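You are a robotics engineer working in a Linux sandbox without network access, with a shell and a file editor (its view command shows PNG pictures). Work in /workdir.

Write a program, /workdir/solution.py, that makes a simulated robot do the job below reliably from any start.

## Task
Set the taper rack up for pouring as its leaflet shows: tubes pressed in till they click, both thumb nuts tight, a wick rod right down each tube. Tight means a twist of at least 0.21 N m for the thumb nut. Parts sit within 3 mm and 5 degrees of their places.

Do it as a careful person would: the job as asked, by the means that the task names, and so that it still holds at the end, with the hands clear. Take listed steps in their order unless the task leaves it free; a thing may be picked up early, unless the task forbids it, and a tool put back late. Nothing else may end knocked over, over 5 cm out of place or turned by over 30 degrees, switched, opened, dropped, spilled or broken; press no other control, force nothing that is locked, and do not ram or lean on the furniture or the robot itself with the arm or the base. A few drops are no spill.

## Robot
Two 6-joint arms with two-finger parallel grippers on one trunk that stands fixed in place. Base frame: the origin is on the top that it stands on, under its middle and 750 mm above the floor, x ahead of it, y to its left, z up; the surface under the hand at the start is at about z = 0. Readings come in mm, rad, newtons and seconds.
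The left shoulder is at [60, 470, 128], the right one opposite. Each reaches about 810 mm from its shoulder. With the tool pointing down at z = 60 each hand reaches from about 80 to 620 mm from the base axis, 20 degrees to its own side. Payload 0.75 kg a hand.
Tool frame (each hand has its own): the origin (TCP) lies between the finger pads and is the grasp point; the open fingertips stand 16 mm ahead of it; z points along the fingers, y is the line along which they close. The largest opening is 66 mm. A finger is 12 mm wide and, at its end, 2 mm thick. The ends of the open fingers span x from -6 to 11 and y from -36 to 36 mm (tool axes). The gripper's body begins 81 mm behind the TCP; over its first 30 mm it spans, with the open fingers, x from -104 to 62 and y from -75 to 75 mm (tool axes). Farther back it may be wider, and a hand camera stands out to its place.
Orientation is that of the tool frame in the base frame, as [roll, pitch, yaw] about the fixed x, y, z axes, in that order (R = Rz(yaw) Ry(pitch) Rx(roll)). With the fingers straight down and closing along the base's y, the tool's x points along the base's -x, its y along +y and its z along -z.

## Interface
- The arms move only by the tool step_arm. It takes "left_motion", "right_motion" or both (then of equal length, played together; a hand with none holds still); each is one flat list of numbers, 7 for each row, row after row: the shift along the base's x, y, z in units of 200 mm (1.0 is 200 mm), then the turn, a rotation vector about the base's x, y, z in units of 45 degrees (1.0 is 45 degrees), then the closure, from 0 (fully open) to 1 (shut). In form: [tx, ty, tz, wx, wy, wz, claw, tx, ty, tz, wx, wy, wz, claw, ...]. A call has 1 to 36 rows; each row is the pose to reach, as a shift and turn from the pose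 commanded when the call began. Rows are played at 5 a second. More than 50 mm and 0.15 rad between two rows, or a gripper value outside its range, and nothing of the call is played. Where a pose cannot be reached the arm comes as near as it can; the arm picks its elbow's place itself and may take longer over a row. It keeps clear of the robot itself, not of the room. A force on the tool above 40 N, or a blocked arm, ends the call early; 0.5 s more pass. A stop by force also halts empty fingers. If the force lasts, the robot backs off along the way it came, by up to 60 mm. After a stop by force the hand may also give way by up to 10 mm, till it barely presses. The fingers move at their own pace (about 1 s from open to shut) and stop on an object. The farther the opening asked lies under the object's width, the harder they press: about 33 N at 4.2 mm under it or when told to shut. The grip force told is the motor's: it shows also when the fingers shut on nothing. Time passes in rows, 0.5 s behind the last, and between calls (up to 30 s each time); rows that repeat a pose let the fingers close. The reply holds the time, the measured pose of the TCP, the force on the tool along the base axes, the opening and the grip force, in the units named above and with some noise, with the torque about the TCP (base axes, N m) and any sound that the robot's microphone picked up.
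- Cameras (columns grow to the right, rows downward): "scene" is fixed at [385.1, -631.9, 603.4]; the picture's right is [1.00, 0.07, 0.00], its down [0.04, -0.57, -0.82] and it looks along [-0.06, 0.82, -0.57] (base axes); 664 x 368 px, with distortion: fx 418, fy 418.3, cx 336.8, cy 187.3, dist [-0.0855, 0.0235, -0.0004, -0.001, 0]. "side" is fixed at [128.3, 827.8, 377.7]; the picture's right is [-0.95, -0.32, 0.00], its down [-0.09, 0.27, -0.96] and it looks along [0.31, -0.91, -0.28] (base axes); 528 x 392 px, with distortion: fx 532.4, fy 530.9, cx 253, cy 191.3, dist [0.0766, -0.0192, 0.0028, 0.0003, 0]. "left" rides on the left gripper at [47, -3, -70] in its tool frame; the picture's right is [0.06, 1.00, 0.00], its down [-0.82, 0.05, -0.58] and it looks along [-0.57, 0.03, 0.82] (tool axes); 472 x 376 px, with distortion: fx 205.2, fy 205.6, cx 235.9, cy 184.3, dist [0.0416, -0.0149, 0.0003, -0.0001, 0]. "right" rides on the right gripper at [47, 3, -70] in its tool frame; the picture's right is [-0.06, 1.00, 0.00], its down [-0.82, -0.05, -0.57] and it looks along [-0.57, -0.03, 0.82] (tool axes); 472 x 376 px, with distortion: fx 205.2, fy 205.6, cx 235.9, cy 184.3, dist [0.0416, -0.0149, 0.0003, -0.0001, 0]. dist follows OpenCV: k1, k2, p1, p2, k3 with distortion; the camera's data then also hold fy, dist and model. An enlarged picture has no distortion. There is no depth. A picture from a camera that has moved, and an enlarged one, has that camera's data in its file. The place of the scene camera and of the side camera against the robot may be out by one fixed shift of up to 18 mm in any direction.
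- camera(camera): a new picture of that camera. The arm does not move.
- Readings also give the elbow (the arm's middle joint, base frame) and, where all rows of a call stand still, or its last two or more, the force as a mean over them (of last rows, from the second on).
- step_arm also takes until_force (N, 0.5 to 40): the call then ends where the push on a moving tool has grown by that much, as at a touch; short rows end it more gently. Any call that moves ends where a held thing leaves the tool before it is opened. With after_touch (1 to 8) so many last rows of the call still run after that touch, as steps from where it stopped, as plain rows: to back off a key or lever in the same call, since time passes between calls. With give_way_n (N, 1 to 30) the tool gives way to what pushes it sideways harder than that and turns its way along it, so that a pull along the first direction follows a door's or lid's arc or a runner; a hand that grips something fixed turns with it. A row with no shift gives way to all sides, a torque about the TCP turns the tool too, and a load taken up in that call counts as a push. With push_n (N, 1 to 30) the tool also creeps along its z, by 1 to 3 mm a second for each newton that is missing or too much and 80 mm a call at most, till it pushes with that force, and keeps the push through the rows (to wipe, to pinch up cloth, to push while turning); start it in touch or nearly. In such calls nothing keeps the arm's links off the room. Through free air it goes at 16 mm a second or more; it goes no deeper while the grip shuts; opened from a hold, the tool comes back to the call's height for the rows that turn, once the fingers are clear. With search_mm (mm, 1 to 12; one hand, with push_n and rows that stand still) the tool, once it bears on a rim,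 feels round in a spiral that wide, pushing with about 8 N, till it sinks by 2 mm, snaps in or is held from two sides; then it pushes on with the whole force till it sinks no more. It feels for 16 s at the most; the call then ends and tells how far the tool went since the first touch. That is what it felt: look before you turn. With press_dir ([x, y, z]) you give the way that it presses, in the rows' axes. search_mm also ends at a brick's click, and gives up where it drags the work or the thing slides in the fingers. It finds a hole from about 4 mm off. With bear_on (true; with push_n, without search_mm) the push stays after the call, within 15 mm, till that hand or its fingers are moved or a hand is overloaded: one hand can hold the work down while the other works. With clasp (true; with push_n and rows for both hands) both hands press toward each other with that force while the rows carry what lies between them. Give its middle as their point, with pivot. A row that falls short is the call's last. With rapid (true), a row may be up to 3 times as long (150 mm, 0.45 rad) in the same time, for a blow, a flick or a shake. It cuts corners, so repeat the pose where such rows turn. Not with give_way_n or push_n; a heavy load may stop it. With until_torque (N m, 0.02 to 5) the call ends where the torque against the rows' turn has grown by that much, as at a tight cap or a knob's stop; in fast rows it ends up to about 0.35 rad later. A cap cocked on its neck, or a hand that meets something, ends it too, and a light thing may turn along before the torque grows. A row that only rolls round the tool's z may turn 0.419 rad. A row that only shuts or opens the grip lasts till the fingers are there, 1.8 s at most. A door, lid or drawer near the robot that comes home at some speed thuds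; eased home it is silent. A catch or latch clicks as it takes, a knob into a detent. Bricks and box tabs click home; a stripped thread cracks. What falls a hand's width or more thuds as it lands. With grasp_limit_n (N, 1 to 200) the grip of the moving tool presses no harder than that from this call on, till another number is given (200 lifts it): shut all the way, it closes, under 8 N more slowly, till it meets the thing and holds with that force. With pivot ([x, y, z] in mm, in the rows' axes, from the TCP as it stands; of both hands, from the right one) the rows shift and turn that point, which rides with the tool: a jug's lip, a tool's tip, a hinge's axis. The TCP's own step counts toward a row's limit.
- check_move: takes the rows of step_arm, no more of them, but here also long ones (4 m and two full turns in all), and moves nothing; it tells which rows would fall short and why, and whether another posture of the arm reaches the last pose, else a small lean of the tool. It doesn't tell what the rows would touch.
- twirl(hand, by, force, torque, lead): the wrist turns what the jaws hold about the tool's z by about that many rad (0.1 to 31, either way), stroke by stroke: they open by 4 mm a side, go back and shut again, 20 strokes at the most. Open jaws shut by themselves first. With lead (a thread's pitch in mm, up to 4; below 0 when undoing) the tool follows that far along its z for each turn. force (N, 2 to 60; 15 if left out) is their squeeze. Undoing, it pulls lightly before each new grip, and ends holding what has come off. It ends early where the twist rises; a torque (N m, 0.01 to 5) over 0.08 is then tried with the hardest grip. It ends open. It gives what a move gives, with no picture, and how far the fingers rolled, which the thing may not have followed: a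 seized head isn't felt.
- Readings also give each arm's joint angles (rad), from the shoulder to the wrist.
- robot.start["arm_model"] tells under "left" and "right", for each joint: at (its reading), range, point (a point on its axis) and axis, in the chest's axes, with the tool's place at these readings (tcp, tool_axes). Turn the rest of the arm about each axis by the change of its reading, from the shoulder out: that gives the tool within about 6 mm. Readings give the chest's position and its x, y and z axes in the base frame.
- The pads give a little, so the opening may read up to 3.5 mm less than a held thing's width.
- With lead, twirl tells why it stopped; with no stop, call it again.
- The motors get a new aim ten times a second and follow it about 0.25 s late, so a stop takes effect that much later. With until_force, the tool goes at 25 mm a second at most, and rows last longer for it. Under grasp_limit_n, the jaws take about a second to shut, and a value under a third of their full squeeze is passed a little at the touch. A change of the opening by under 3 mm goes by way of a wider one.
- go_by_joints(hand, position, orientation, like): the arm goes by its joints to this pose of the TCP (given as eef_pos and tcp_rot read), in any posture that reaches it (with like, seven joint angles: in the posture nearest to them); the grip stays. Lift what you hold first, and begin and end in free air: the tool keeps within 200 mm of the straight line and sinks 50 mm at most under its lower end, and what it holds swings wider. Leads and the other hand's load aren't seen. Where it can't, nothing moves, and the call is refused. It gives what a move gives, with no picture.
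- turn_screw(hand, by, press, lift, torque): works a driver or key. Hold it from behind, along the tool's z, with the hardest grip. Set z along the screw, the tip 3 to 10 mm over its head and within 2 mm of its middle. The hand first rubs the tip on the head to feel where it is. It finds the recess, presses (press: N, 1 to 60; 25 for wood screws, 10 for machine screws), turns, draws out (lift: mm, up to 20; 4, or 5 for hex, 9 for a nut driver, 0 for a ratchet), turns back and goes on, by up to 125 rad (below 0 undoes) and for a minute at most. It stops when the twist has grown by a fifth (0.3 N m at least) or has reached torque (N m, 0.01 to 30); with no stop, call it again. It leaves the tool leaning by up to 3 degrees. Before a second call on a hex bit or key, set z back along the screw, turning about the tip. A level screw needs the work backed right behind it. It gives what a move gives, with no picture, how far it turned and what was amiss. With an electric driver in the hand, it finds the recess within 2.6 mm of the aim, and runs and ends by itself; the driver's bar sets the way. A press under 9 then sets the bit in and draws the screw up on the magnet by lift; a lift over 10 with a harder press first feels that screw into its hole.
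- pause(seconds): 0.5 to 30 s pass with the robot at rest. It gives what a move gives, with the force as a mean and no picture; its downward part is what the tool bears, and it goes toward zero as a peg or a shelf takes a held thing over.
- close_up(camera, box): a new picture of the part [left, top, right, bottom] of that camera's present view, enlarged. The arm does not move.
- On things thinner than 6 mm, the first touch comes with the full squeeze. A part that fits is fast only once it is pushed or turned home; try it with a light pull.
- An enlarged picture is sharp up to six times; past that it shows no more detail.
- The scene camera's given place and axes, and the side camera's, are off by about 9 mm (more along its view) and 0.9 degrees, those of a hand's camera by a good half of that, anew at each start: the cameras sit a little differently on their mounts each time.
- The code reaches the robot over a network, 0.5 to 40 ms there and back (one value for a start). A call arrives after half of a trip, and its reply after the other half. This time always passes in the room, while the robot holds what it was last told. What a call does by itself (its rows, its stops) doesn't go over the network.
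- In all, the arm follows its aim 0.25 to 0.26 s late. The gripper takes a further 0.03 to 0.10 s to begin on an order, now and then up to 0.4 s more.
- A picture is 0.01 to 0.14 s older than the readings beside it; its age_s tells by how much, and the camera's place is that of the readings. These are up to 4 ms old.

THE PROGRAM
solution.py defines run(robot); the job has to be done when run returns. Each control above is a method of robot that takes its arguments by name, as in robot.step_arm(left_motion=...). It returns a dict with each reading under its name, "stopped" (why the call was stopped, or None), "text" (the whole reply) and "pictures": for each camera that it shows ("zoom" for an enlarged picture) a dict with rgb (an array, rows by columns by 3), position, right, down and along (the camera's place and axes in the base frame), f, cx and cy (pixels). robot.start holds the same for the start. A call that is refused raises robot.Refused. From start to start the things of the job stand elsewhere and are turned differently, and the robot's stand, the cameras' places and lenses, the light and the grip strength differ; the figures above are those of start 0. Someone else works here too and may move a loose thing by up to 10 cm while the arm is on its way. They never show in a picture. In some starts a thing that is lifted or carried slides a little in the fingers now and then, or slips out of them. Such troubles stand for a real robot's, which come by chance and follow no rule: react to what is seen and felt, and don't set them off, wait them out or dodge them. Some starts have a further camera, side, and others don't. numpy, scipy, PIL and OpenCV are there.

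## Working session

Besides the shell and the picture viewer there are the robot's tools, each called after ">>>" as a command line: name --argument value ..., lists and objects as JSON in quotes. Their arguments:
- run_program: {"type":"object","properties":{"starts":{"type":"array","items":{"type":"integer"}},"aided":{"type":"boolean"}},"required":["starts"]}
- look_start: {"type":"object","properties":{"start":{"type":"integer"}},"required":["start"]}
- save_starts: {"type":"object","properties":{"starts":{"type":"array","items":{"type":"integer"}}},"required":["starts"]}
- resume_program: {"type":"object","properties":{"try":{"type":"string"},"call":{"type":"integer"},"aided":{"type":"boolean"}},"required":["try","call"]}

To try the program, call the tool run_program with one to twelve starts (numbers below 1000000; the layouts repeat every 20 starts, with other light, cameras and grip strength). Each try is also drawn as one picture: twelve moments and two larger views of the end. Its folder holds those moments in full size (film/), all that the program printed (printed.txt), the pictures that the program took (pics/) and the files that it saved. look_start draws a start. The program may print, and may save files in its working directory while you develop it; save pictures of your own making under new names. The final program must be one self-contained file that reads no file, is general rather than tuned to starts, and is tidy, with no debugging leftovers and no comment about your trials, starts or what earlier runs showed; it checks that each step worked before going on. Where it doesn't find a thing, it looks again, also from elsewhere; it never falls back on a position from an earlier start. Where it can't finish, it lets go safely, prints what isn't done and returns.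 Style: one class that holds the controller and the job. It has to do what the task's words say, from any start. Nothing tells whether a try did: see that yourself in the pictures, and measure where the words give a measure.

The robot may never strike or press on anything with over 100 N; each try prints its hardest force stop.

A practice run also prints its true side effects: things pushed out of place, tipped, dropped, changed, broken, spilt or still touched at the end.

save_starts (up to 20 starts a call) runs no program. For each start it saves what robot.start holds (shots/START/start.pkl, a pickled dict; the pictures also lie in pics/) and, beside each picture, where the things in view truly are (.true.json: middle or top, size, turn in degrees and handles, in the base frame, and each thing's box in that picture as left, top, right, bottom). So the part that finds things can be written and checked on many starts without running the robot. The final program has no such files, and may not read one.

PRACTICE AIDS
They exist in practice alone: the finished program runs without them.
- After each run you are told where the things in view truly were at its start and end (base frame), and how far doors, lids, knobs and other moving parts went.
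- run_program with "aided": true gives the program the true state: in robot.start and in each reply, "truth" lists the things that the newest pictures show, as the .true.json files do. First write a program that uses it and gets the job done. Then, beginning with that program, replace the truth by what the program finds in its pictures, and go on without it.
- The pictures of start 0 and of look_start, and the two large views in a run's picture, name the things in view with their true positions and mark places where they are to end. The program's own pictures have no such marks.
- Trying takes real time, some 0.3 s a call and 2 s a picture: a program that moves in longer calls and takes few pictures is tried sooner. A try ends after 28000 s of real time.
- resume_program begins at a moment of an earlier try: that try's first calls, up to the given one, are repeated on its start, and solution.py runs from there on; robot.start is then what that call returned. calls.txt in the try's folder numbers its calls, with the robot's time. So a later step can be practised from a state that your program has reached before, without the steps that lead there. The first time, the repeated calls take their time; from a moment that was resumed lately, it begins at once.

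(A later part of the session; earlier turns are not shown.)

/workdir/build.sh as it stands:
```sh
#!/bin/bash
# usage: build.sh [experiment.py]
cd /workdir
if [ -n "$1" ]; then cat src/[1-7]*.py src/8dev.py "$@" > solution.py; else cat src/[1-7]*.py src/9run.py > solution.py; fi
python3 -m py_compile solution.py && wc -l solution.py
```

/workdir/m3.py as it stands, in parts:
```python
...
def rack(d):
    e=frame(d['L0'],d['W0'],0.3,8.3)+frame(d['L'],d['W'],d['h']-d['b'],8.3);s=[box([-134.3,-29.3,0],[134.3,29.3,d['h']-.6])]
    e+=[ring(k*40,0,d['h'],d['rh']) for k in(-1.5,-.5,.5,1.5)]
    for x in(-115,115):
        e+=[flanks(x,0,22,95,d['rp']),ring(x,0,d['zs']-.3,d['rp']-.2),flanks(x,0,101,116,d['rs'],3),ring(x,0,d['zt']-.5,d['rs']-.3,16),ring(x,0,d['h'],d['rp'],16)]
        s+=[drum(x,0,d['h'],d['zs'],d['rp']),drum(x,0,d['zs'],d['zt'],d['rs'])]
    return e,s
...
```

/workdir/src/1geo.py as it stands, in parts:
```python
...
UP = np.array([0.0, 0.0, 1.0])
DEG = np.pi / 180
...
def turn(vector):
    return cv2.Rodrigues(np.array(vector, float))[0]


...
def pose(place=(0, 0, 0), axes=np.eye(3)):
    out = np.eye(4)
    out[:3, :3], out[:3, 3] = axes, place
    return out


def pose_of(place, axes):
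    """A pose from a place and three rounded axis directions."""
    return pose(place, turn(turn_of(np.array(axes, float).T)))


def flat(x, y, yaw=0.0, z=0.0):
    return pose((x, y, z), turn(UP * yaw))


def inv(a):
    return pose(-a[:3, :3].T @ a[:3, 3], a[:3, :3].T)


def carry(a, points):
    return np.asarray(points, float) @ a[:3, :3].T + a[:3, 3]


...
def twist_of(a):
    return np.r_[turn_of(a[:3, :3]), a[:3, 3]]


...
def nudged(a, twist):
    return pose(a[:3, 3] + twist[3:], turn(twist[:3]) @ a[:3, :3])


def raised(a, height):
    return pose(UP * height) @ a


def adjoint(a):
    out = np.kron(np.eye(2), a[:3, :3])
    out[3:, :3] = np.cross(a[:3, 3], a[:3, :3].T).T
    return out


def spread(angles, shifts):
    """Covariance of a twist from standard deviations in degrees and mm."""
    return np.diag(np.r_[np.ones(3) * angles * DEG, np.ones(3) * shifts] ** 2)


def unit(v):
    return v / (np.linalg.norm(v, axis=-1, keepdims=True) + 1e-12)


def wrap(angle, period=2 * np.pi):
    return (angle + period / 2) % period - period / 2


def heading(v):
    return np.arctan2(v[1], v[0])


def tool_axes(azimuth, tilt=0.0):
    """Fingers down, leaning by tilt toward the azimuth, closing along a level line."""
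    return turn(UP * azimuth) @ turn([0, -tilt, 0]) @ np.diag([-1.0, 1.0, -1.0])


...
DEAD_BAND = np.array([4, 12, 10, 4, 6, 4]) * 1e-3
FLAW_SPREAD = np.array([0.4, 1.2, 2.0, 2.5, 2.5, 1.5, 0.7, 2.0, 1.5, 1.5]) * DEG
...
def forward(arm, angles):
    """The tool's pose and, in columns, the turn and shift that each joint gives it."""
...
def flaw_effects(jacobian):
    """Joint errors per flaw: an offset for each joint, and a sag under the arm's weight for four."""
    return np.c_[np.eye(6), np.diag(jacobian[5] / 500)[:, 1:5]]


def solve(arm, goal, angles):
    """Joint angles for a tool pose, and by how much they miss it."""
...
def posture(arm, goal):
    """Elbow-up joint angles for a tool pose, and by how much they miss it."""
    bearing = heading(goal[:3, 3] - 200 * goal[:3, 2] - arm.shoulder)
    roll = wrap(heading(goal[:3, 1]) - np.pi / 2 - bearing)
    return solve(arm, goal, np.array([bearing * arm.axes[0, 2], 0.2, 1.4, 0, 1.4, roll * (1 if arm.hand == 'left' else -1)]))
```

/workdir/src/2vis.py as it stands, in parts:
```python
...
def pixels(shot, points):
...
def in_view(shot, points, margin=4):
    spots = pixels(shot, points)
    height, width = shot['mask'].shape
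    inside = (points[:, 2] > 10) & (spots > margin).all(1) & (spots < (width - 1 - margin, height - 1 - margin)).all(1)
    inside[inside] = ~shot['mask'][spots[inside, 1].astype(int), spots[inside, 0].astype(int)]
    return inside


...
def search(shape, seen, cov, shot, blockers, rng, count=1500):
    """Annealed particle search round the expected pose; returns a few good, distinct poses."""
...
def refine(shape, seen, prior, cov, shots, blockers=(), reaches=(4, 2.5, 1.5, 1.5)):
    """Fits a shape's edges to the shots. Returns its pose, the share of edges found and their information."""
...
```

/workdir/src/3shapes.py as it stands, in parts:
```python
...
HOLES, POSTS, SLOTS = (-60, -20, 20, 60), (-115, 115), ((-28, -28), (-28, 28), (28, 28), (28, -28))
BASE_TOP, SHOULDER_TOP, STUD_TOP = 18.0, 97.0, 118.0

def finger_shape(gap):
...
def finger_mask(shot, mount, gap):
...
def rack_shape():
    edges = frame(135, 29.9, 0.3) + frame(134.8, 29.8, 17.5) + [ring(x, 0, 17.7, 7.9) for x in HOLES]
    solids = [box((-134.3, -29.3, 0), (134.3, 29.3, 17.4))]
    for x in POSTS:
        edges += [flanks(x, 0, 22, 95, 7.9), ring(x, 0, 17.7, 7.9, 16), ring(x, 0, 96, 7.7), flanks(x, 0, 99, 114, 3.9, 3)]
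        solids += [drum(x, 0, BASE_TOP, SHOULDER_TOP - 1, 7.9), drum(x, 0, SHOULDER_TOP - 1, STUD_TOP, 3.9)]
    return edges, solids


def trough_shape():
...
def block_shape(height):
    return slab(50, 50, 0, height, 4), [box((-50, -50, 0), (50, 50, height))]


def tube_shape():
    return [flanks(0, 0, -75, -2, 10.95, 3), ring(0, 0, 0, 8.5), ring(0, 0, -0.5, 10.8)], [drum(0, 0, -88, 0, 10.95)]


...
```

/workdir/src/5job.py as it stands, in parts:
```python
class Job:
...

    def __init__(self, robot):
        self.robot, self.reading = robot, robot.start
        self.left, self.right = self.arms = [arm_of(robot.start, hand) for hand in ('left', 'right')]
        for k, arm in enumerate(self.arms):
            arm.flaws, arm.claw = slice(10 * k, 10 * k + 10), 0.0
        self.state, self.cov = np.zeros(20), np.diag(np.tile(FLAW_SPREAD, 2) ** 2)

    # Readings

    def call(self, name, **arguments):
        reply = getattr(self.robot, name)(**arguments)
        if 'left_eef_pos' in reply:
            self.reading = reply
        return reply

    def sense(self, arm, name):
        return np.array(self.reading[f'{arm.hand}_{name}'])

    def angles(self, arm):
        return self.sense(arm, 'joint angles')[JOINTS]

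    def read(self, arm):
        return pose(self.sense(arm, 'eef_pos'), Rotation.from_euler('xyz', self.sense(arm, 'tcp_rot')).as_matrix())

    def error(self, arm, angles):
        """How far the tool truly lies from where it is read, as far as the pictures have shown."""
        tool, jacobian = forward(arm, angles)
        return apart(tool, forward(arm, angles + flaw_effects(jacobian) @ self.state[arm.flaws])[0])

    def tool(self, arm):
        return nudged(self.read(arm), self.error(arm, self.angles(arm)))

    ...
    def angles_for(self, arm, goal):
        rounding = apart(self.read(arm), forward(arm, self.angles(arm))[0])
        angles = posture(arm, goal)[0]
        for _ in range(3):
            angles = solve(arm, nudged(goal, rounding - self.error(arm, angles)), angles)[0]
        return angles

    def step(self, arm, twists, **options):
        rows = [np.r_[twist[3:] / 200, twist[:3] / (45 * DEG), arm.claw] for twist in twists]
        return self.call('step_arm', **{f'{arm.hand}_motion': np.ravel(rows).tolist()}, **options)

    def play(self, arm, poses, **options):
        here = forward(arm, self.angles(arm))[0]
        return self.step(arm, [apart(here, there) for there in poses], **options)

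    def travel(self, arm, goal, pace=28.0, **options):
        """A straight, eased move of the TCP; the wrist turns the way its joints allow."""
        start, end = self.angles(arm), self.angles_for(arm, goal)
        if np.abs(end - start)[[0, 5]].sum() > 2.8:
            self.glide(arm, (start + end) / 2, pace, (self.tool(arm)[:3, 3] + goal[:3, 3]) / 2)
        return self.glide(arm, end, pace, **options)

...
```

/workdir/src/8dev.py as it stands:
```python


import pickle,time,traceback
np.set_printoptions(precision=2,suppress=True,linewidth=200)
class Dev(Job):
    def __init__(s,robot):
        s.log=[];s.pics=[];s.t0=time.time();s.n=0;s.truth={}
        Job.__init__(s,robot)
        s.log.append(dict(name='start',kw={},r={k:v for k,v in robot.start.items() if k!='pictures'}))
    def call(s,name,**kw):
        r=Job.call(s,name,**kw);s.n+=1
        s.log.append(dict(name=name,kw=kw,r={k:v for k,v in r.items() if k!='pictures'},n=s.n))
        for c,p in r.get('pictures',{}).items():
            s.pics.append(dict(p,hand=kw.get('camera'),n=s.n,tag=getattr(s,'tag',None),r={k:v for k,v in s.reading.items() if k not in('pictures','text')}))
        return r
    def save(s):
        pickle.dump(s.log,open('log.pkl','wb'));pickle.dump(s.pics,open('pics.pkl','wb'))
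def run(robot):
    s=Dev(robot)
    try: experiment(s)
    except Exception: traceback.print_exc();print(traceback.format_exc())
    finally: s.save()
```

```bash
cd /workdir && export OMP_NUM_THREADS=1 OPENBLAS_NUM_THREADS=1 && sed -i "s/BASE_TOP, SHOULDER_TOP, STUD_TOP = 18.0, 97.0, 118.0/BASE_TOP, SHOULDER_TOP, STUD_TOP = 18.0, 96.0, 118.0/; s/ring(x, 0, 17.7, 7.9) for/ring(x, 0, 17.65, 8.05) for/; s/frame(135, 29.9, 0.3) + frame(134.8, 29.8, 17.5)/frame(135, 30, 0.3) + frame(134.8, 29.9, 17.4)/; s/ring(x, 0, 96, 7.7)/ring(x, 0, 95.8, 7.7)/; s/SHOULDER_TOP - 1/SHOULDER_TOP/g" src/3shapes.py && cat > src/4find.py <<'EOF'


# First sight of a thing: a patch of its colour and size in a top view of the table.

def likeness(name, red, green, blue):
    """How much colours, relative to the table's, look like the thing's."""
    light = (red + green + blue) / 3 + 0.02
    reddish = np.clip((red - green) / light * 4 - 1.4, 0, 1)
    if name == 'trough':
        return reddish
    if name == 'rack':
        return np.clip((0.65 - light) * 5, 0, 1) * np.clip(2 - (red - blue) / light * 6, 0, 1)
    if name == 'nut':
        glare = (light / cv2.medianBlur((light * 100).clip(1, 255).astype(np.uint8), 21) * 100 - 1.05) * 6
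        return np.clip(np.maximum((green - blue) / light * 5 - 0.4, glare), 0, 1)
    return np.clip((red - blue) / light * 6 - 0.6, 0, 1) * (1 - reddish)


def sightings(shot, camera, thing):
    """Likely places of a thing in a shot, as (score, x, y, yaw)."""
    cell, (half_x, half_y, height) = 4, thing.size
    x, y = np.meshgrid(np.arange(20, 560, cell), np.arange(-400, 540, cell))
    points = carry(inv(camera), np.c_[x.ravel(), y.ravel(), np.full(x.size, height)])
    shown = in_view(shot, points, 1).reshape(x.shape)
    if shown.sum() < 200:
        return []
    top = cv2.remap(shot['image'], pixels(shot, points).reshape(*x.shape, 2).astype(np.float32), None, cv2.INTER_LINEAR)
    like = (likeness(thing.name, *(top / np.median(top[shown], 0)).transpose(2, 0, 1)) * shown).astype(np.float32)
    span = int(np.hypot(half_x + 20, half_y + 20) / cell)
    u, v = np.meshgrid(*2 * [np.arange(-span, span + 1) * cell])
    yaws, scores = np.arange(0, thing.period, 6 * DEG), []
    for yaw in yaws:
        out = np.maximum(np.abs(u * np.cos(yaw) + v * np.sin(yaw)) - half_x, np.abs(v * np.cos(yaw) - u * np.sin(yaw)) - half_y)
        inner, outer = out < 0, (out > 5) & (out < 18)
        scores.append(cv2.filter2D(like, -1, inner / inner.sum() - outer / outer.sum(), borderType=cv2.BORDER_CONSTANT))
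    best, which, found = np.max(scores, 0), np.argmax(scores, 0), []
    while best.max() > 0.2 and len(found) < 4:
        at = np.unravel_index(best.argmax(), best.shape)
        found.append((best[at], x[at], y[at], yaws[which[at]]))
        best[np.hypot(x - x[at], y - y[at]) < half_x + half_y] = 0
    return found
EOF
python3 - <<'EOF'
s=open('/workdir/src/5job.py').read()
old=s[s.index("        for k, arm in enumerate(self.arms):"):s.index("    # Readings")]
new='''        self.state, self.cov = np.zeros(20), np.diag(np.tile(FLAW_SPREAD, 2) ** 2)
        self.rng = np.random.default_rng(0)
        for k, arm in enumerate(self.arms):
            arm.flaws, arm.claw, arm.lens = slice(10 * k, 10 * k + 10), 0.0, robot.start['pictures'][arm.hand]
            arm.mount = inv(self.read(arm)) @ pose_of(arm.lens['position'], [arm.lens[k] for k in ('right', 'down', 'along')])
        self.rack = self.new_thing('rack', rack_shape(), (135, 30, 18), np.pi)
        self.trough = self.new_thing('trough', trough_shape(), (130, 25, 10), np.pi)
        self.tube_block = self.new_thing('tube block', block_shape(22), (50, 50, 22), np.pi / 2)
        self.rod_block = self.new_thing('rod block', block_shape(40), (50, 50, 40), np.pi / 2)

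    def new_thing(self, name, shape, size, period):
        """A thing on the table; its x, y and yaw join the arms' flaws in the Kalman filter's state."""
        first = len(self.state)
        self.state, self.cov = np.pad(self.state, (0, 3)), np.pad(self.cov, (0, 3))
        return SimpleNamespace(name=name, shape=shape, size=size, period=period, slot=slice(first, first + 3), pose=None)

'''
s=s.replace(old,new)
s+='''
    # Seeing

    def shoot(self, arm, points=None):
        """A picture of the hand's camera; given points in the base frame, an enlarged one round them."""
        if points is None:
            picture = self.call('camera', camera=arm.hand)['pictures'][arm.hand]
        else:
            size = np.array(arm.lens['rgb'].shape[1::-1])
            spots = np.clip(pixels(arm.lens, carry(inv(self.tool(arm) @ arm.mount), points)), 0, size)
            half = size * np.clip(((np.ptp(spots, axis=0) + 24) / size).max(), 1 / 6, 0.6) / 2
            middle = np.clip((spots.min(0) + spots.max(0)) / 2, half, size - half)
            corners = np.r_[middle - half, middle + half].astype(int).tolist()
            picture = self.call('close_up', camera=arm.hand, box=corners)['pictures']['zoom']
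        shot = dict(picture, image=picture['rgb'].astype(np.float32), zoom=picture['f'] / arm.lens['f'],
                    arm=arm, read=self.read(arm), angles=self.angles(arm))
        shot['mask'] = finger_mask(shot, arm.mount, self.sense(arm, 'finger_gap'))
        return shot

    def camera(self, shot):
        return nudged(shot['read'], self.error(shot['arm'], shot['angles'])) @ shot['arm'].mount

    def fit(self, shape, expected, cov, shots, blockers=()):
        """The best fit of a shape near its expected pose in camera axes: pose, share of edges found, information."""
        starts = [expected] + search(shape, expected, cov, shots[0], blockers, self.rng)
        fits = [refine(shape, start, expected, cov, shots[:1], blockers) for start in starts]
        best = max(fits, key=lambda fit: fit[1])
        return refine(shape, best[0], expected, cov, shots, blockers) if len(shots) > 1 else best

    def calibrate(self, arm):
        """Finds how the camera sits on the hand from the outline of the open fingers."""
        tips = carry(self.tool(arm), [(8, -45, 16), (8, 45, 16), (-10, 0, -10)])
        shots = [dict(shot, mask=shot['mask'] & False) for shot in (self.shoot(arm), self.shoot(arm, tips))]
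        cov = adjoint(arm.mount) @ spread(0.4, (4, 4, 8)) @ adjoint(arm.mount).T
        seen, share, _ = self.fit(finger_shape(66), inv(arm.mount), cov, shots)
        if share > 0.7:
            arm.mount = inv(seen)
        return share > 0.7

    def suppose(self, thing, place, doubt):
        """Starts a thing's estimate afresh."""
        self.state[thing.slot] = place
        self.cov[thing.slot, :] = self.cov[:, thing.slot] = 0
        self.cov[thing.slot, thing.slot] = np.diag(np.square(doubt))

    def locate(self, thing, shots, blockers=(), least=0.6):
        """Fits a thing in shots from one pose, and learns its place and the arm's flaws from that."""
        arm, where = shots[0]['arm'], flat(*self.state[thing.slot])
        camera, jacobian = self.camera(shots[0]), forward(arm, shots[0]['angles'])[1]
        from_tool = adjoint(inv(where) @ pose(shots[0]['read'][:3, 3]))
        effect = np.zeros((6, len(self.state)))
        effect[:, arm.flaws] = -from_tool @ jacobian @ flaw_effects(jacobian)
        effect[:, thing.slot] = adjoint(pose(axes=where[:3, :3].T))[:, [3, 4, 2]]
        cov = effect @ self.cov @ effect.T + from_tool @ spread(0.2, 0.7) @ from_tool.T
        expected = inv(camera) @ where
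        seen, thing.share, information = self.fit(thing.shape, expected, cov, shots, blockers)
        if thing.share < least:
            return False
        self.state = self.state + self.cov @ effect.T @ np.linalg.solve(cov, twist_of(inv(expected) @ seen))
        gain = np.linalg.solve(np.eye(6) + information @ cov, information)
        self.cov = self.cov - self.cov @ effect.T @ gain @ effect @ self.cov
        thing.pose = self.camera(shots[0]) @ seen
        return True

    def reaches(self, arm, goal, stretch=585):
        wrist = goal[:3, 3] - 200 * goal[:3, 2]
        return np.linalg.norm(wrist - arm.shoulder) < stretch and posture(arm, goal)[1] < 1

    def bearing(self, arm, point):
        return heading(point[:3] - arm.shoulder)

    def view(self, arm, point, distance, azimuth, tilt=0.0):
        """Brings a point into the free part of the hand's picture, leaning as little as the reach allows."""
        for lean in tilt + np.arange(0, 50, 5) * DEG:
            axes = tool_axes(azimuth, lean)
            goal = pose(point - axes @ (arm.mount[:3, 3] + distance * unit(np.array([-0.2, 0, 1]))), axes)
            if self.reaches(arm, goal):
                break
        self.travel(arm, goal)

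    def settle(self, arm, goal, point, tolerance=0.45):
        """Brings a point of the tool (tool axes) over its goal. Each try comes in slowly and from the side
        that the joints turn from on the way down, so that their friction acts alike every time."""
        down = np.where(self.angles_for(arm, raised(goal, -10)) > self.angles_for(arm, goal), 1, -1)
        for _ in range(8):
            angles = self.angles_for(arm, goal)
            self.play(arm, [forward(arm, angles - down * (2 * DEAD_BAND + 0.012) * part)[0]
                            for part in (1, 1, 0.7, 0.45, 0.25, 0.1, 0, 0)])
            miss = carry(self.tool(arm), point) - carry(goal, point)
            if np.linalg.norm(miss[:2]) < tolerance and abs(miss[2]) < 2:
                break
            tolerance *= 1.12

    def jaws(self, arm, gap, **options):
        arm.claw = float(np.clip(1 - gap / 66, 0, 1))
        return self.step(arm, [np.zeros(6)] * 2, **options)
'''
open('/workdir/src/5job.py','w').write(s)
d=open('/workdir/src/8dev.py').read()
d=d.replace("    def save(s):","""    def tell(s,a,tag,ref=None):
        r=s.reading;T=s.tool(a);T=T if ref is None else inv(ref)@T
        snd=[l for l in r['text'].split('\\n') if 'ound' in l or 'click' in l]
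        print(f'#{s.n} t{r["clock"]:.0f}',tag,'p',T[:3,3],'F',s.sense(a,'ft_force'),'M',s.sense(a,'moment'),'gap',s.sense(a,'finger_gap'),'grip',s.sense(a,'gripper_force'),r['stopped'] or '',*snd)
    def true(s,name):
        return [t for t in s.call('camera',camera='scene')['truth'] if t['name']==name]
    def save(s):""")
open('/workdir/src/8dev.py','w').write(d)
EOF
cat > x_tube.py <<'EOF'
def survey(s):
    shots=[]
    for a,y in((s.left,230),(s.right,-130)):
        s.travel(a,raised(s.tool(a),max(0,260-s.tool(a)[2,3])))
    for a,y in((s.left,230),(s.right,-130)):
        for t in(0,18):
            R=tool_axes(0,t*DEG);s.travel(a,pose(np.array([130,y,400])-R@a.mount[:3,3],R))
            if t==0:s.tag='cal';print('cal',s.calibrate(a))
            s.tag='survey';shots.append(s.shoot(a))
    s.tag=None
    return shots
def first(s,a,th,shots,dist):
    c=sorted([x for sh in shots for x in sightings(sh,s.camera(sh),th) if th is not s.tube_block or x[2]>100],reverse=True);print(th.name,np.array(c))
    s.suppose(th,c[0][1:],(20,20,.12));P=np.r_[c[0][1:3],15.]
    b=s.bearing(a,P);az=b if th.period<2 else b+wrap(c[0][3]+np.pi/2-b,np.pi)
    s.view(a,P,dist,az);ok=s.locate(th,[s.shoot(a)]);print(th.name,ok,th.share,s.state[th.slot]*[1,1,1/DEG],s.state[a.flaws]/DEG)
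def look(s,a,th,pts,**kw):
    s.cov[th.slot,th.slot]+=np.diag([1.5,1.5,.01])**2
    shots=[s.shoot(a),s.shoot(a,pts)];ok=s.locate(th,shots,**kw);print(th.name,ok,'%.2f'%th.share,s.state[th.slot]*[1,1,1/DEG],twist_of(inv(flat(*s.state[th.slot]))@th.pose)*np.r_[[1/DEG]*3,1,1,1]);return shots
def experiment(s):
    shots=survey(s);a=s.left
    s.travel(s.right,pose((280,-250,260),tool_axes(45*DEG)))
    first(s,a,s.rack,shots,240);first(s,a,s.tube_block,shots,280)
    holes=sorted(HOLES,key=lambda x:np.linalg.norm(carry(s.rack.pose,(x,0,0))-a.shoulder))
    for k in range(4):
        B=s.tube_block;P=B.pose[:3,3];s.view(a,P+UP*40,250,s.bearing(a,P));sh=look(s,a,B,carry(B.pose,[(i*55,j*55,z) for i in(-1,1) for j in(-1,1) for z in(0,107)]))
        cam=s.camera(sh[0]);fits=[s.fit(tube_shape(),inv(cam)@B.pose@pose((*xy,107)),spread((1,1,.01),(1,1,.5)),sh,[(B.shape[1],inv(cam)@B.pose,0)]) for xy in SLOTS]
        print([(round(f[1],2),twist_of(inv(B.pose)@cam@f[0])*np.r_[[1/DEG]*3,1,1,1]) for f in fits])
        tube=cam@fits[k][0];top=tube[:3,3];tilt=(0,0,15,30)[k]*DEG
        b=s.bearing(a,top);az=b+wrap(s.state[B.slot][2]+np.pi/4-b,np.pi/2)
        G=pose(top-12*UP,tool_axes(az,tilt));a.claw=1-40/66
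        s.travel(a,raised(G,50));s.settle(a,raised(G,35),(0,0,0),1);s.travel(a,G,12);s.tell(a,'pre',pose(G[:3,3]))
        s.jaws(a,0);s.tell(a,'shut',pose(G[:3,3]));held=inv(s.tool(a))@tube;held[1,3]=0
        s.travel(a,raised(s.tool(a),25),8);s.tell(a,'lift',pose(G[:3,3]));s.travel(a,raised(s.tool(a),105));s.tell(a,'lift')
        H=s.rack.pose@pose((holes[k],0,18));b=s.bearing(a,H[:3,3]);az=b+wrap(s.state[s.rack.slot][2]+np.pi/2-b,np.pi)*.7
        def goal(h):
            H=s.rack.pose@pose((holes[k],0,18));R=tool_axes(az,tilt);R=turn(np.cross(R@held[:3,2],H[:3,2]))@R
            return pose(H[:3,3]+h*H[:3,2]-R@carry(held,(0,0,-96)),R)
        print('reach',s.reaches(a,goal(110),600),s.reaches(a,goal(20)))
        s.travel(a,goal(110));s.travel(a,goal(30))
        if k==0:
            s.view(s.right,H[:3,3]+UP*60,220,s.bearing(s.right,H[:3,3]),45*DEG);s.tag='side';s.shoot(s.right);s.shoot(s.right,[H[:3,3]+(0,30,-10),H[:3,3]+(0,-30,70)]);s.tag=None
        sh=look(s,a,s.rack,[H[:3,3]+(i*50,j*50,z) for i in(-1,1) for j in(-1,1) for z in(0,100)],blockers=[(tube_shape()[1],inv(a.mount)@held,2)],least=.4)
        f=s.fit(tube_shape(),inv(a.mount)@held,spread((2,2,.01),(2,2,2)),sh);print('held %.2f'%f[1],twist_of(inv(held)@a.mount@f[0])*np.r_[[1/DEG]*3,1,1,1]);held=a.mount@f[0]
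        tip=carry(held,(0,0,-96));s.settle(a,goal(4),tip);H=s.rack.pose@pose((holes[k],0,18));ref=pose(goal(0)[:3,3]);s.tell(a,'hover',ref)
        for i in range(22):
            r=s.step(a,[np.r_[0,0,0,0,0,-1.5]]+[np.r_[0,0,0,0,0,-3]]*3);s.tell(a,'down',ref);print('     tip',carry(inv(H)@s.tool(a),tip),'q',s.angles(a)*1000)
            if k==0 and i%2:s.tag='side';s.shoot(s.right,[H[:3,3]+(0,30,-10),H[:3,3]+(0,-30,110)]);s.tag=None
            if r['stopped'] or s.sense(a,'ft_force')[2]>32 or 'click' in r['text']:break
        print(r['text'])
        s.step(a,[np.r_[0,0,0,0,0,8]]*3);s.tell(a,'relax',ref);s.jaws(a,32);s.tell(a,'open',ref);s.travel(a,raised(s.tool(a),110));s.jaws(a,66)
        print(s.true('mould tube'),s.true('rack base'))
        if k==0:s.travel(s.right,pose((280,-250,260),tool_axes(45*DEG)))
EOF
./build.sh x_tube.py
```

```text
736 solution.py
```

>>> run_program --starts '[4]' --aided true

```text
start 4: the program ran to its end; ended at 280 s after 218 calls; force stops 0; side effects: none; picture: runs/006_start4/film.png
truly, at the start (base frame, mm): rack base middle [395.0, 77.0, 59.0], turned -99.0 degrees; wick rod middle [453.0, -184.0, 71.0], turned 94.0 degrees; wick rod middle [449.0, -129.0, 71.0], turned 94.0 degrees; wick rod middle [395.0, -130.0, 71.0], turned 94.0 degrees; wick rod middle [397.0, -187.0, 71.0], turned 94.0 degrees; pouring trough middle [186.0, 133.0, 10.0], turned -160.0 degrees; mould tube middle [433.0, 270.0, 59.0], turned 98.0 degrees; mould tube middle [425.0, 325.0, 59.0], turned 98.0 degrees; mould tube middle [369.0, 318.0, 59.0], turned 98.0 degrees; mould tube middle [377.0, 262.0, 59.0], turned 98.0 degrees; thumb nut middle [176.0, 245.0, 8.0], turned 85.0 degrees; thumb nut middle [269.0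, -126.0, 8.0], turned -3.0 degrees; tube block middle [401.0, 294.0, 11.0], turned -82.0 degrees; rod block middle [424.0, -157.0, 20.0], turned -86.0 degrees; taper rack leaflet middle [612.0, -32.0, 133.0], turned -92.0 degrees; lantern post middle [410.0, -380.0, 69.0], turned -90.0 degrees
truly, at the end (base frame, mm): rack base middle [396.0, 77.0, 59.0], turned -99.0 degrees; wick rod middle [453.0, -184.0, 71.0], turned 94.0 degrees; wick rod middle [449.0, -129.0, 71.0], turned 94.0 degrees; wick rod middle [395.0, -130.0, 71.0], turned 94.0 degrees; wick rod middle [397.0, -187.0, 71.0], turned 94.0 degrees; pouring trough middle [186.0, 133.0, 10.0], turned -160.0 degrees; mould tube middle [386.0, 17.0, 57.0], turned 119.0 degrees; mould tube middle [392.0, 57.0, 58.0], turned 120.0 degrees; mould tube middle [399.0, 96.0, 58.0], turned 122.0 degrees; mould tube middle [405.0, 136.0, 58.0], turned 124.0 degrees; thumb nut middle [176.0, 245.0, 8.0], turned 85.0 degrees; thumb nut middle [269.0, -126.0, 8.0], turned -3.0 degrees; rod block middle [424.0, -157.0, 20.0], turned -86.0 degrees; taper rack leaflet middle [612.0, -32.0, 133.0], turned -92.0 degrees; lantern post middle [410.0, -380.0, 69.0], turned -90.0 degrees; lantern roof middle [295.0, -420.0, 32.0], turned -85.0 degrees
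.01] gap 20.0 grip 30.0 
     tip [ -3.98  -9.28 -30.36] q [1040.  494. 1461. -351.  750.  878.]
#209 t271 down p [  6.36  -3.48 -32.52] F [ 0.2  2.  17. ] M [0.22 0.08 0.01] gap 20.0 grip 30.3 
     tip [ -4.18  -9.85 -32.36] q [1040.  497. 1463. -354.  745.  880.]
#210 t272 down p [  6.72  -3.53 -34.87] F [ 0.5  0.6 16.6] M [0.21 0.06 0.05] gap 20.0 grip 29.7 
     tip [ -4.51 -10.3  -34.7 ] q [1040.  499. 1470. -358.  733.  885.]
#211 t273 down p [  7.19  -3.64 -38.04] F [ 0.6  0.4 16.8] M [0.23 0.11 0.03] gap 20.0 grip 30.2 
     tip [ -4.56 -10.78 -37.86] q [1040.  503. 1471. -360.  726.  888.]
#212 t275 down p [  7.34  -3.62 -40.46] F [-0.2  0.5 17.2] M [0.2  0.07 0.03] gap 20.0 grip 30.2 
     tip [ -4.52 -10.9  -40.29] q [1038.  508. 1473. -361.  721.  890.]
clock: 274.7
left_eef_pos: [385.0, 9.8, 68.6]
left_tcp_rot: [-3.035, 0.515, 2.801]
left_ft_force: [-0.2, 0.5, 17.2]
left_mean force: [0.51, 1.45, 16.97]
left_moment: [0.2, 0.07, 0.03]
left_finger_gap: 20.0
left_gripper_force: 30.2
left_joint angles: [1.038, 0.508, 0.0, 1.473, -0.361, 0.721, 0.89]
left_elbow: [161.3, 297.8, 361.3]
right_eef_pos: [278.2, -248.2, 263.4]
right_tcp_rot: [3.138, 0.002, -2.362]
right_ft_force: [-0.3, 0.5, -1.1]
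right_mean force: [-0.17, -0.3, -0.11]
right_moment: [-0.01, 0.02, 0.01]
right_finger_gap: 65.9
right_gripper_force: 0.0
right_joint angles: [0.792, -0.155, 0.0, 1.628, 0.003, 1.669, 0.01]
right_elbow: [68.4, -459.8, 434.4]
left joints allow a turn about the tool's z of: [3.84, -2.094]
chest position: [0.0, 0.0, 127.9]
chest axes: [[1.0, 0.0, 0.0002], [0.0, 1.0, 0.0], [-0.0002, 0.0, 1.0]]
#213 t276 relax p [  7.34  -3.5  -40.35] F [ 3.9 -3.5  9. ] M [-0.12 -0.18 -0.04] gap 20.0 grip 30.1 
#214 t277 open p [ -1.36  -3.62 -48.14] F [-0.1 -0.6  6.5] M [ 0.27 -0.07 -0.03] gap 32.0 grip 0.1 
[{'name': 'mould tube', 'centre': [386.0, 17.0, 57.0], 'size': [22.0, 21.0, 96.0], 'yaw': 119.0, 'tilt': 0, 'foot_top_z': [9.0, 105.0]}, {'name': 'mould tube', 'centre': [392.0, 57.0, 58.0], 'size': [22.0, 21.0, 96.0], 'yaw': 120.0, 'tilt': 0, 'foot_top_z': [10.0, 106.0]}, {'name': 'mould tube', 'centre': [399.0, 96.0, 58.0], 'size': [22.0, 21.0, 96.0], 'yaw': 122.0, 'tilt': 0, 'foot_top_z': [10.0, 106.0]}, {'name': 'mould tube', 'centre': [405.0, 136.0, 58.0], 'size': [22.0, 21.0, 96.0], 'yaw': 124.0, 'tilt': 0, 'foot_top_z': [10.0, 106.0]}] [{'name': 'rack base', 'centre': [396.0, 77.0, 59.0], 'size': [270.0, 60.0, 118.0], 'yaw': -99.0, 'tilt': 0, 'foot_top_z': [0.0, 118.0]}]
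```

```bash
cd /workdir && sed -e 's/ gap .* grip [0-9.]*//' runs/006_start4/printed.txt | grep -v -E "^(left|right|chest|clock)" | awk '/tip/{printf "%s\n",substr($0,5,28);next}/down/{printf "%s",$0;next}{print}' | cut -c1-330 | awk '/down/{n++; if(n%22>12||n%22==0) next}{print}' | head -120
```

```text
cal True
cal True
rack [[   0.86  376.     88.      1.47]
 [   0.85  364.     36.      1.47]
 [   0.46  104.    404.      1.57]
 [   0.34  384.    200.      1.47]
 [   0.33  396.    252.      1.47]
 [   0.32  356.    -76.      1.47]
 [   0.3   392.    224.      1.47]
 [   0.27  344.   -128.      1.47]
 [   0.27  424.    -20.      0.  ]
 [   0.24  392.     48.      1.68]
 [   0.21  120.   -372.      0.  ]]
rack True 0.9017670589261628 [391.69  86.87  81.69] [ 0.03  0.03  0.84 -3.78  2.03  0.1  -0.01 -0.51 -0.   -0.  ]
tube block [[  0.71 388.   296.     0.1 ]
 [  0.7  388.   296.     0.1 ]
 [  0.56 392.   288.     0.1 ]
 [  0.5  372.   292.     0.21]]
tube block True 0.8775877422832618 [399.8  300.61   8.16] [ 0.06  0.59 -0.57 -3.79  2.82 -0.12 -0.7   0.58 -0.02  0.02]
tube block True 0.84 [400.7  300.45   8.18] [ 0.02  0.03  0.02 -0.18  0.15 -0.39]
[(np.float64(0.85), array([  0.18,   0.03,   0.  , -28.23, -28.15, 106.91])), (np.float64(0.7), array([  0.29,  -0.29,  -0.  , -28.1 ,  28.13, 106.88])), (np.float64(0.86), array([  0.02,   0.62,   0.  ,  28.01,  28.11, 106.98])), (np.float64(0.85), array([  0.29,   0.19,   0.  ,  27.99, -28.3 , 106.89]))]
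#26 t30 pre p [-1.12 -0.16  1.49] F [ 0.2 -0.3  1.5] M [0.02 0.08 0.  ] 
#27 t32 shut p [-1.34 -0.13 -0.35] F [-0.8  0.5  2.1] M [-0.03 -0.09 -0.01] 
#28 t33 lift p [-4.37  2.13 13.75] F [ 0.1 -1.1 -2.8] M [-0.05 -0.06 -0.02] 
#29 t34 lift p [375.74 268.39 212.64] F [ 0.4  0.4 -2.7] M [-0.07 -0.08  0.03] 
reach True True
rack True 0.91 [395.68  81.22  81.28] [-0.01 -0.01 -0.01 -0.06 -0.05 -0.1 ]
held 0.77 [-2.35 -2.47 -0.    0.15 -0.55 -0.87]
#39 t49 hover p [-0.03 -0.46  4.41] F [ 0.7 -0.4  1.9] M [0.09 0.08 0.01] 
#40 t50 down p [-0.17 -0.85  1.69] F [ 0.6 -0.2  1.3] M [ 0.1   0.04 -0.01]  tip [-0.97 -0.12  1.69] q [
#41 t51 down p [-0.52 -0.75 -1.75] F [ 0.8 -1.1  1.2] M [ 0.07  0.01 -0.01]  tip [-0.9   0.42 -1.75] q [
#43 t53 down p [-0.85 -0.55 -3.66] F [-0.1  0.6  4.3] M [ 0.13  0.06 -0.02]  tip [-0.68  0.77 -3.66] q [
#44 t54 down p [-0.61 -0.15 -7.34] F [1.1 0.6 1.1] M [ 0.11  0.07 -0.04]  tip [-0.18  0.57 -7.34] q [
#46 t55 down p [ -0.86  -0.24 -11.27] F [-0.1  0.9  0.6] M [0.1  0.06 0.  ]  tip [ -0.36   1.   -11.27] 
#47 t57 down p [ -0.11  -0.04 -13.1 ] F [-0.5  2.2  6.3] M [-0.01  0.07 -0.03]  tip [ -0.01   0.13 -13.1 ] 
#49 t58 down p [ -0.11  -0.15 -13.11] F [-0.2  1.6 12.2] M [ 0.18  0.11 -0.04]  tip [ -0.31   0.08 -13.11] 
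#50 t59 down p [ -0.11  -0.18 -13.24] F [-1.7  2.7 15.2] M [ 0.16  0.12 -0.05]  tip [ -0.57  -0.23 -13.23] 
#52 t61 down p [  0.06  -0.2  -14.18] F [-2.3  4.  15.7] M [ 0.2   0.1  -0.05]  tip [ -0.76  -0.75 -14.16] 
#53 t62 down p [  0.64  -0.52 -15.4 ] F [-2.4  3.5 15.2] M [ 0.26  0.11 -0.06]  tip [ -1.14  -1.67 -15.37] 
#55 t63 down p [  1.    -0.54 -17.54] F [-0.1  3.8 15.6] M [ 0.19  0.13 -0.06]  tip [ -1.33  -2.25 -17.49] 
#56 t65 down p [  1.65  -0.94 -20.1 ] F [-2.5  3.4 16.3] M [ 0.21  0.11 -0.08]  tip [ -1.75  -3.11 -20.04] 
#73 t79 relax p [  2.33  -1.1  -48.04] F [0.4 0.7 8.1] M [-0.09 -0.15 -0.04] 
#74 t80 open p [ -2.53  -0.33 -55.95] F [ 0.   0.  -0.2] M [-0.09 -0.01  0.  ] 
[{'name': 'mould tube', 'centre': [433.0, 270.0, 59.0], 'size': [22.0, 21.0, 96.0], 'yaw': 98.0, 'tilt': 0, 'foot_top_z': [11.0, 107.0]}, {'name': 'mould tube', 'centre': [425.0, 325.0, 59.0], 'size': [22.0, 21.0, 96.0], 'yaw': 98.0, 'tilt': 0, 'foot_top_z': [11.0, 107.0]}, {'name': 'mould tube', 'centre': [369.0, 318.0, 59.0], 
tube block True 0.89 [401.35 300.24   8.13] [-0.01  0.    0.01  0.02  0.   -0.39]
[(np.float64(0.31), array([  0.2 ,  -1.39,   0.  , -27.3 , -27.36, 106.94])), (np.float64(0.72), array([  1.56,  -0.5 ,  -0.  , -28.1 ,  28.34, 106.94])), (np.float64(0.87), array([ -0.04,   0.71,  -0.  ,  28.08,  28.17, 106.97])), (np.float64(0.86), array([  0.23,   0.24,  -0.  ,  28.02, -28.2 , 106.92]))]
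#86 t97 pre p [-0.63 -0.03  0.44] F [ 1.  -0.5  1.8] M [-0.03  0.11 -0.04] 
#87 t98 shut p [-0.95 -0.   -1.01] F [-0.9  0.9  2.5] M [ 0.   -0.09 -0.01] 
#88 t100 lift p [-3.79  1.24 14.22] F [-0.3  0.4 -2.7] M [-0.07 -0.06  0.01] 
#89 t102 lift p [368.9  324.46 212.82] F [ 0.1  0.2 -2.1] M [ 0.   -0.11 -0.01] 
reach True True
rack True 0.85 [396.01  81.29  81.28] [ 0.   -0.   -0.    0.02 -0.04 -0.41]
held 0.77 [-3.18 -1.57  0.   -0.21 -0.21  0.77]
#100 t121 hover p [-0.07  0.32  3.68] F [-1.7  0.8 -0.9] M [-0.08 -0.09  0.  ] 
#101 t122 down p [0.09 0.92 1.86] F [ 0.2 -0.4  0.6] M [ 0.08  0.04 -0.02]  tip [0.93 0.74 1.85] q [ 81
#102 t124 down p [ 0.64  0.44 -1.28] F [ 0.7 -0.4  1.3] M [ 0.07  0.08 -0.03]  tip [ 0.51 -0.04 -1.29] q [
#103 t125 down p [ 0.    0.16 -3.48] F [ 1.3 -0.3  1. ] M [0.12 0.07 0.  ]  tip [ 0.07  0.73 -3.49] q [
#104 t126 down p [-0.04  0.35 -6.92] F [-0.6 -0.9  0.7] M [0.08 0.06 0.05]  tip [ 0.41  0.78 -6.93] q [
#105 t128 down p [  0.02   0.16 -10.52] F [ 1.2 -0.4  1.6] M [ 0.1   0.06 -0.02]  tip [  0.05   0.75 -10.53] 
#106 t129 down p [ -0.38   0.04 -12.24] F [ 0.  -0.6  7.1] M [ 0.17  0.04 -0.02]  tip [ -0.16   0.95 -12.25] 
#107 t130 down p [ -0.28  -0.07 -12.36] F [-0.4 -0.7 11.9] M [ 0.19  0.07 -0.01]  tip [ -0.25   0.85 -12.37] 
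#108 t132 down p [ -0.28  -0.09 -12.48] F [-1.   2.5 14.4] M [ 0.25  0.09 -0.06]  tip [ -0.51   0.6  -12.48] 
#109 t133 down p [  0.2  -0.4 -13.6] F [-2.2  1.8 15.5] M [ 0.26  0.08 -0.05]  tip [ -0.97  -0.13 -13.6 ] 
#110 t134 down p [  0.25  -0.61 -14.94] F [-2.9  3.2 15.2] M [ 0.21  0.12 -0.1 ]  tip [ -1.3   -0.41 -14.93] 
#111 t136 down p [  1.02  -0.53 -16.71] F [-0.8  2.8 15.5] M [ 0.27  0.1  -0.02]  tip [ -1.34  -1.44 -16.69] 
#112 t137 down p [  1.49  -0.84 -18.81] F [-1.5  1.5 17.6] M [ 0.27  0.09 -0.04]  tip [ -1.8   -2.15 -18.78] 
#123 t152 relax p [  1.57  -1.15 -44.23] F [-1.5  2.1 13.2] M [ 0.   -0.12  0.  ] 
#124 t153 open p [ -1.65  -1.66 -51.14] F [-1.7  0.   5.7] M [ 0.22 -0.13  0.04] 
[{'name': 'mould tube', 'centre': [433.0, 270.0, 59.0], 'size': [22.0, 21.0, 96.0], 'yaw': 98.0, 'tilt': 0, 'foot_top_z': [11.0, 107.0]}, {'name': 'mould tube', 'centre': [425.0, 325.0, 59.0], 'size': [22.0, 21.0, 96.0], 'yaw': 98.0, 'tilt': 0, 'foot_top_z': [11.0, 107.0]}, {'name': 'mould tube', 'centre': [399.0, 96.0, 57.0], '
tube block True 0.91 [401.2  300.72   8.1 ] [ 0.01  0.03 -0.   -0.13  0.12 -0.42]
[(np.float64(0.28), array([ -0.35,  -1.26,  -0.  , -26.39, -27.71, 106.96])), (np.float64(0.46), array([ -0.33,  -0.08,   0.  , -26.55,  27.39, 107.  ])), (np.float64(0.85), array([  0.04,   0.68,  -0.  ,  28.13,  28.08, 106.97])), (np.float64(0.85), array([  0.23,   0.19,  -0.  ,  28.09, -28.31, 106.9 ]))]
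#136 t169 pre p [-0.38 -0.68 -0.27] F [0.1 0.4 1.9] M [0.02 0.1  0.  ] 
#137 t170 shut p [-0.5  -1.13 -0.91] F [0.8 0.9 4.8] M [ 0.08  0.12 -0.01] 
#138 t172 lift p [-3.68  1.17 12.11] F [ 1.   0.3 -3.1] M [-0.03 -0.09  0.03] 
#139 t173 lift p [424.21 332.1  210.55] F [ 0.5  0.4 -2.9] M [-0.05 -0.02  0.  ] 
reach True True
rack True 0.80 [395.96  80.2   81.85] [-0.11 -0.03  0.01 -0.14 -0.36  0.03]
held 0.63 [-1.42 -2.15  0.    1.49 -1.32 -1.1 ]
#145 t183 hover p [0.03 0.15 4.29] F [ 0.5 -1.1  1.4] M [-0.05 -0.03 -0.02] 
#146 t184 down p [-0.19 -0.17  1.57] F [ 0.6 -1.   1.2] M [0.03 0.04 0.01]  tip [-0.64  0.23  1.57] q [
#147 t186 down p [-0.13 -0.28 -0.35] F [-0.4  0.6  4.2] M [0.09 0.11 0.02]  tip [-0.7  -0.01 -0.35] q [
#148 t187 down p [-0.02  0.32 -1.42] F [-1.6  2.2 12.2] M [0.23 0.17 0.06]  tip [-0.02 -0.04 -1.41] q [
#149 t188 down p [-0.02  0.37 -1.55] F [-2.7  3.8 13.2] M [0.21 0.14 0.01]  tip [-0.11 -0.28 -1.53] q [
#150 t190 down p [ 0.07  0.33 -1.65] F [-4.1  5.1 15.3] M [0.28 0.1  0.02]  tip [-0.44 -0.64 -1.63] q [
#151 t191 down p [ 0.16 -0.11 -1.98] F [-5.2  6.5 17.7] M [0.27 0.14 0.02]  tip [-1.01 -1.01 -1.95] q [
#152 t192 down p [ 0.65 -0.37 -2.7 ] F [-4.1  6.3 17.9] M [0.25 0.13 0.05]  tip [-1.48 -2.08 -2.64] q [
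#153 t194 down p [ 1.02 -0.59 -3.74] F [-4.7  7.3 18.5] M [0.29 0.1  0.02]  tip [-1.85 -2.6  -3.67] q [
#154 t195 down p [ 1.19 -0.53 -4.77] F [-5.5  7.  20.5] M [0.29 0.08 0.  ]  tip [-2.02 -3.12 -4.69] q [
#155 t196 down p [ 1.87 -0.98 -6.21] F [-5.8  8.  21. ] M [0.35 0.12 0.03]  tip [-2.53 -4.15 -6.11] q [
#156 t198 down p [ 2.22 -1.1  -7.45] F [-4.9  7.4 20.5] M [0.42 0.11 0.02]  tip [-2.82 -4.71 -7.33] q [
#157 t199 down p [ 2.89 -1.33 -9.33] F [-4.2  6.3 21.5] M [0.42 0.11 0.02]  tip [-3.19 -5.68 -9.19] q [
#168 t213 relax p [  6.74  -2.64 -43.93] F [ 5.  -3.9  7.3] M [-0.04 -0.22 -0.03] 
#169 t214 open p [ -1.77  -3.28 -51.76] F [ 1.  -1.2  2.6] M [ 0.18  0.01 -0.19] 
[{'name': 'mould tube', 'centre': [432.0, 270.0, 59.0], 'size': [22.0, 21.0, 96.0], 'yaw': 99.0, 'tilt': 0, 'foot_top_z': [11.0, 107.0]}, {'name': 'mould tube', 'centre': [392.0, 57.0, 57.0], 'size': [22.0, 21.0, 96.0], 'yaw': 122.0, 'tilt': 0, 'foot_top_z': [9.0, 105.0]}, {'name': 'mould tube', 'centre': [398.0, 96.0, 58.0], 's
tube block True 0.92 [400.36 300.24   9.1 ] [-0.03  0.05  0.06 -0.29 -0.17 -0.32]
[(np.float64(0.27), array([ -0.2 ,  -1.5 ,   0.  , -26.82, -27.11, 106.92])), (np.float64(0.21), array([ -0.22,  -0.07,   0.  , -26.47,  28.31, 107.  ])), (np.float64(0.21), array([ -1.17,  -0.44,   0.  ,  28.37,  26.9 , 106.99])), (np.float64(0.83), array([  0.21,   0.18,  -0.  ,  28.07, -28.18, 106.88]))]
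#180 t229 pre p [0.26 1.58 0.61] F [-0.4  0.4  1.4] M [ 0.04  0.05 -0.05] 
#181 t231 shut p [ 0.19  0.95 -0.14] F [0.2 0.5 4.1] M [ 0.08  0.09 -0.01] 
#182 t232 lift p [-2.79  4.09 10.61] F [-0.1  0.6 -2.1] M [-0.02 -0.04  0.02] 
#183 t234 lift p [431.93 279.24 209.38] F [ 0.7 -0.2 -2.6] M [-0.07 -0.05  0.04] 
reach True True
rack True 0.80 [395.5   79.93  82.08] [-0.05 -0.01  0.01 -0.1  -0.11  0.3 ]
held 0.79 [-2.58 -2.21  0.    0.82 -0.76  0.9 ]
#190 t245 hover p [-0.04  0.13  4.39] F [ 0.8 -0.6  1.2] M [ 0.06  0.09 -0.01] 
#191 t247 down p [-0.46  0.39  1.59] F [-0.1 -0.2  0.7] M [0.02 0.05 0.05]  tip [0.25 0.47 1.59] q [104
#192 t248 down p [-0.29  0.46 -2.82] F [-0.2 -1.4  0.3] M [ 0.07  0.07 -0.01]  tip [ 0.59  0.41 -2.83] q [
#193 t249 down p [-0.6   0.26 -3.66] F [-0.4  0.6  4.6] M [0.16 0.13 0.09]  tip [ 0.3   0.54 -3.65] q [
#194 t251 down p [-0.28 -0.08 -4.41] F [-1.6  1.7  5.9] M [0.17 0.1  0.01]  tip [ 0.02 -0.08 -4.4 ] q [
#195 t252 down p [-0.52 -0.28 -9.95] F [ 0.6 -1.   0.2] M [0.05 0.   0.03]  tip [-0.01  0.32 -9.94] q [
#196 t253 down p [ -0.25  -0.51 -12.05] F [-0.4  0.5  2.9] M [0.12 0.12 0.  ]  tip [ -0.24  -0.14 -12.05] 
#197 t255 down p [  0.53  -0.82 -13.08] F [-0.7  2.6  8. ] M [0.19 0.12 0.01]  tip [ -0.49  -1.16 -13.07] 
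#198 t256 down p [  0.55  -0.96 -13.19] F [-2.1  2.8 12.6] M [0.18 0.18 0.  ]  tip [ -0.71  -1.53 -13.16] 
#199 t257 down p [  0.56  -1.   -13.23] F [-4.4  4.9 15.4] M [0.26 0.14 0.04]  tip [ -0.82  -1.9  -13.19] 
#200 t259 down p [  0.55  -0.95 -13.26] F [-5.1  8.  17.4] M [0.27 0.16 0.04]  tip [ -1.    -2.15 -13.21] 
#201 t260 down p [  0.55  -0.99 -13.37] F [-7.   9.9 19.2] M [0.32 0.18 0.03]  tip [ -1.25  -2.44 -13.3 ] 
#202 t261 down p [  1.05  -0.92 -13.76] F [-8.3 11.2 20.4] M [ 0.28  0.09 -0.03]  tip [ -1.25  -3.15 -13.68] 
#213 t276 relax p [  7.34  -3.5  -40.35] F [ 3.9 -3.5  9. ] M [-0.12 -0.18 -0.04] 
#214 t277 open p [ -1.36  -3.62 -48.14] F [-0.1 -0.6  6.5] M [ 0.27 -0.07 -0.03] 
[{'name': 'mould tube', 'centre': [386.0, 17.0, 57.0], 'size': [22.0, 21.0, 96.0], 'yaw': 119.0, 'tilt': 0, 'foot_top_z': [9.0, 105.0]}, {'name': 'mould tube', 'centre': [392.0, 57.0, 58.0], 'size': [22.0, 21.0, 96.0], 'yaw': 120.0, 'tilt': 0, 'foot_top_z': [10.0, 106.0]}, {'name': 'mould tube', 'centre': [399.0, 96.0, 58.0], 's
```

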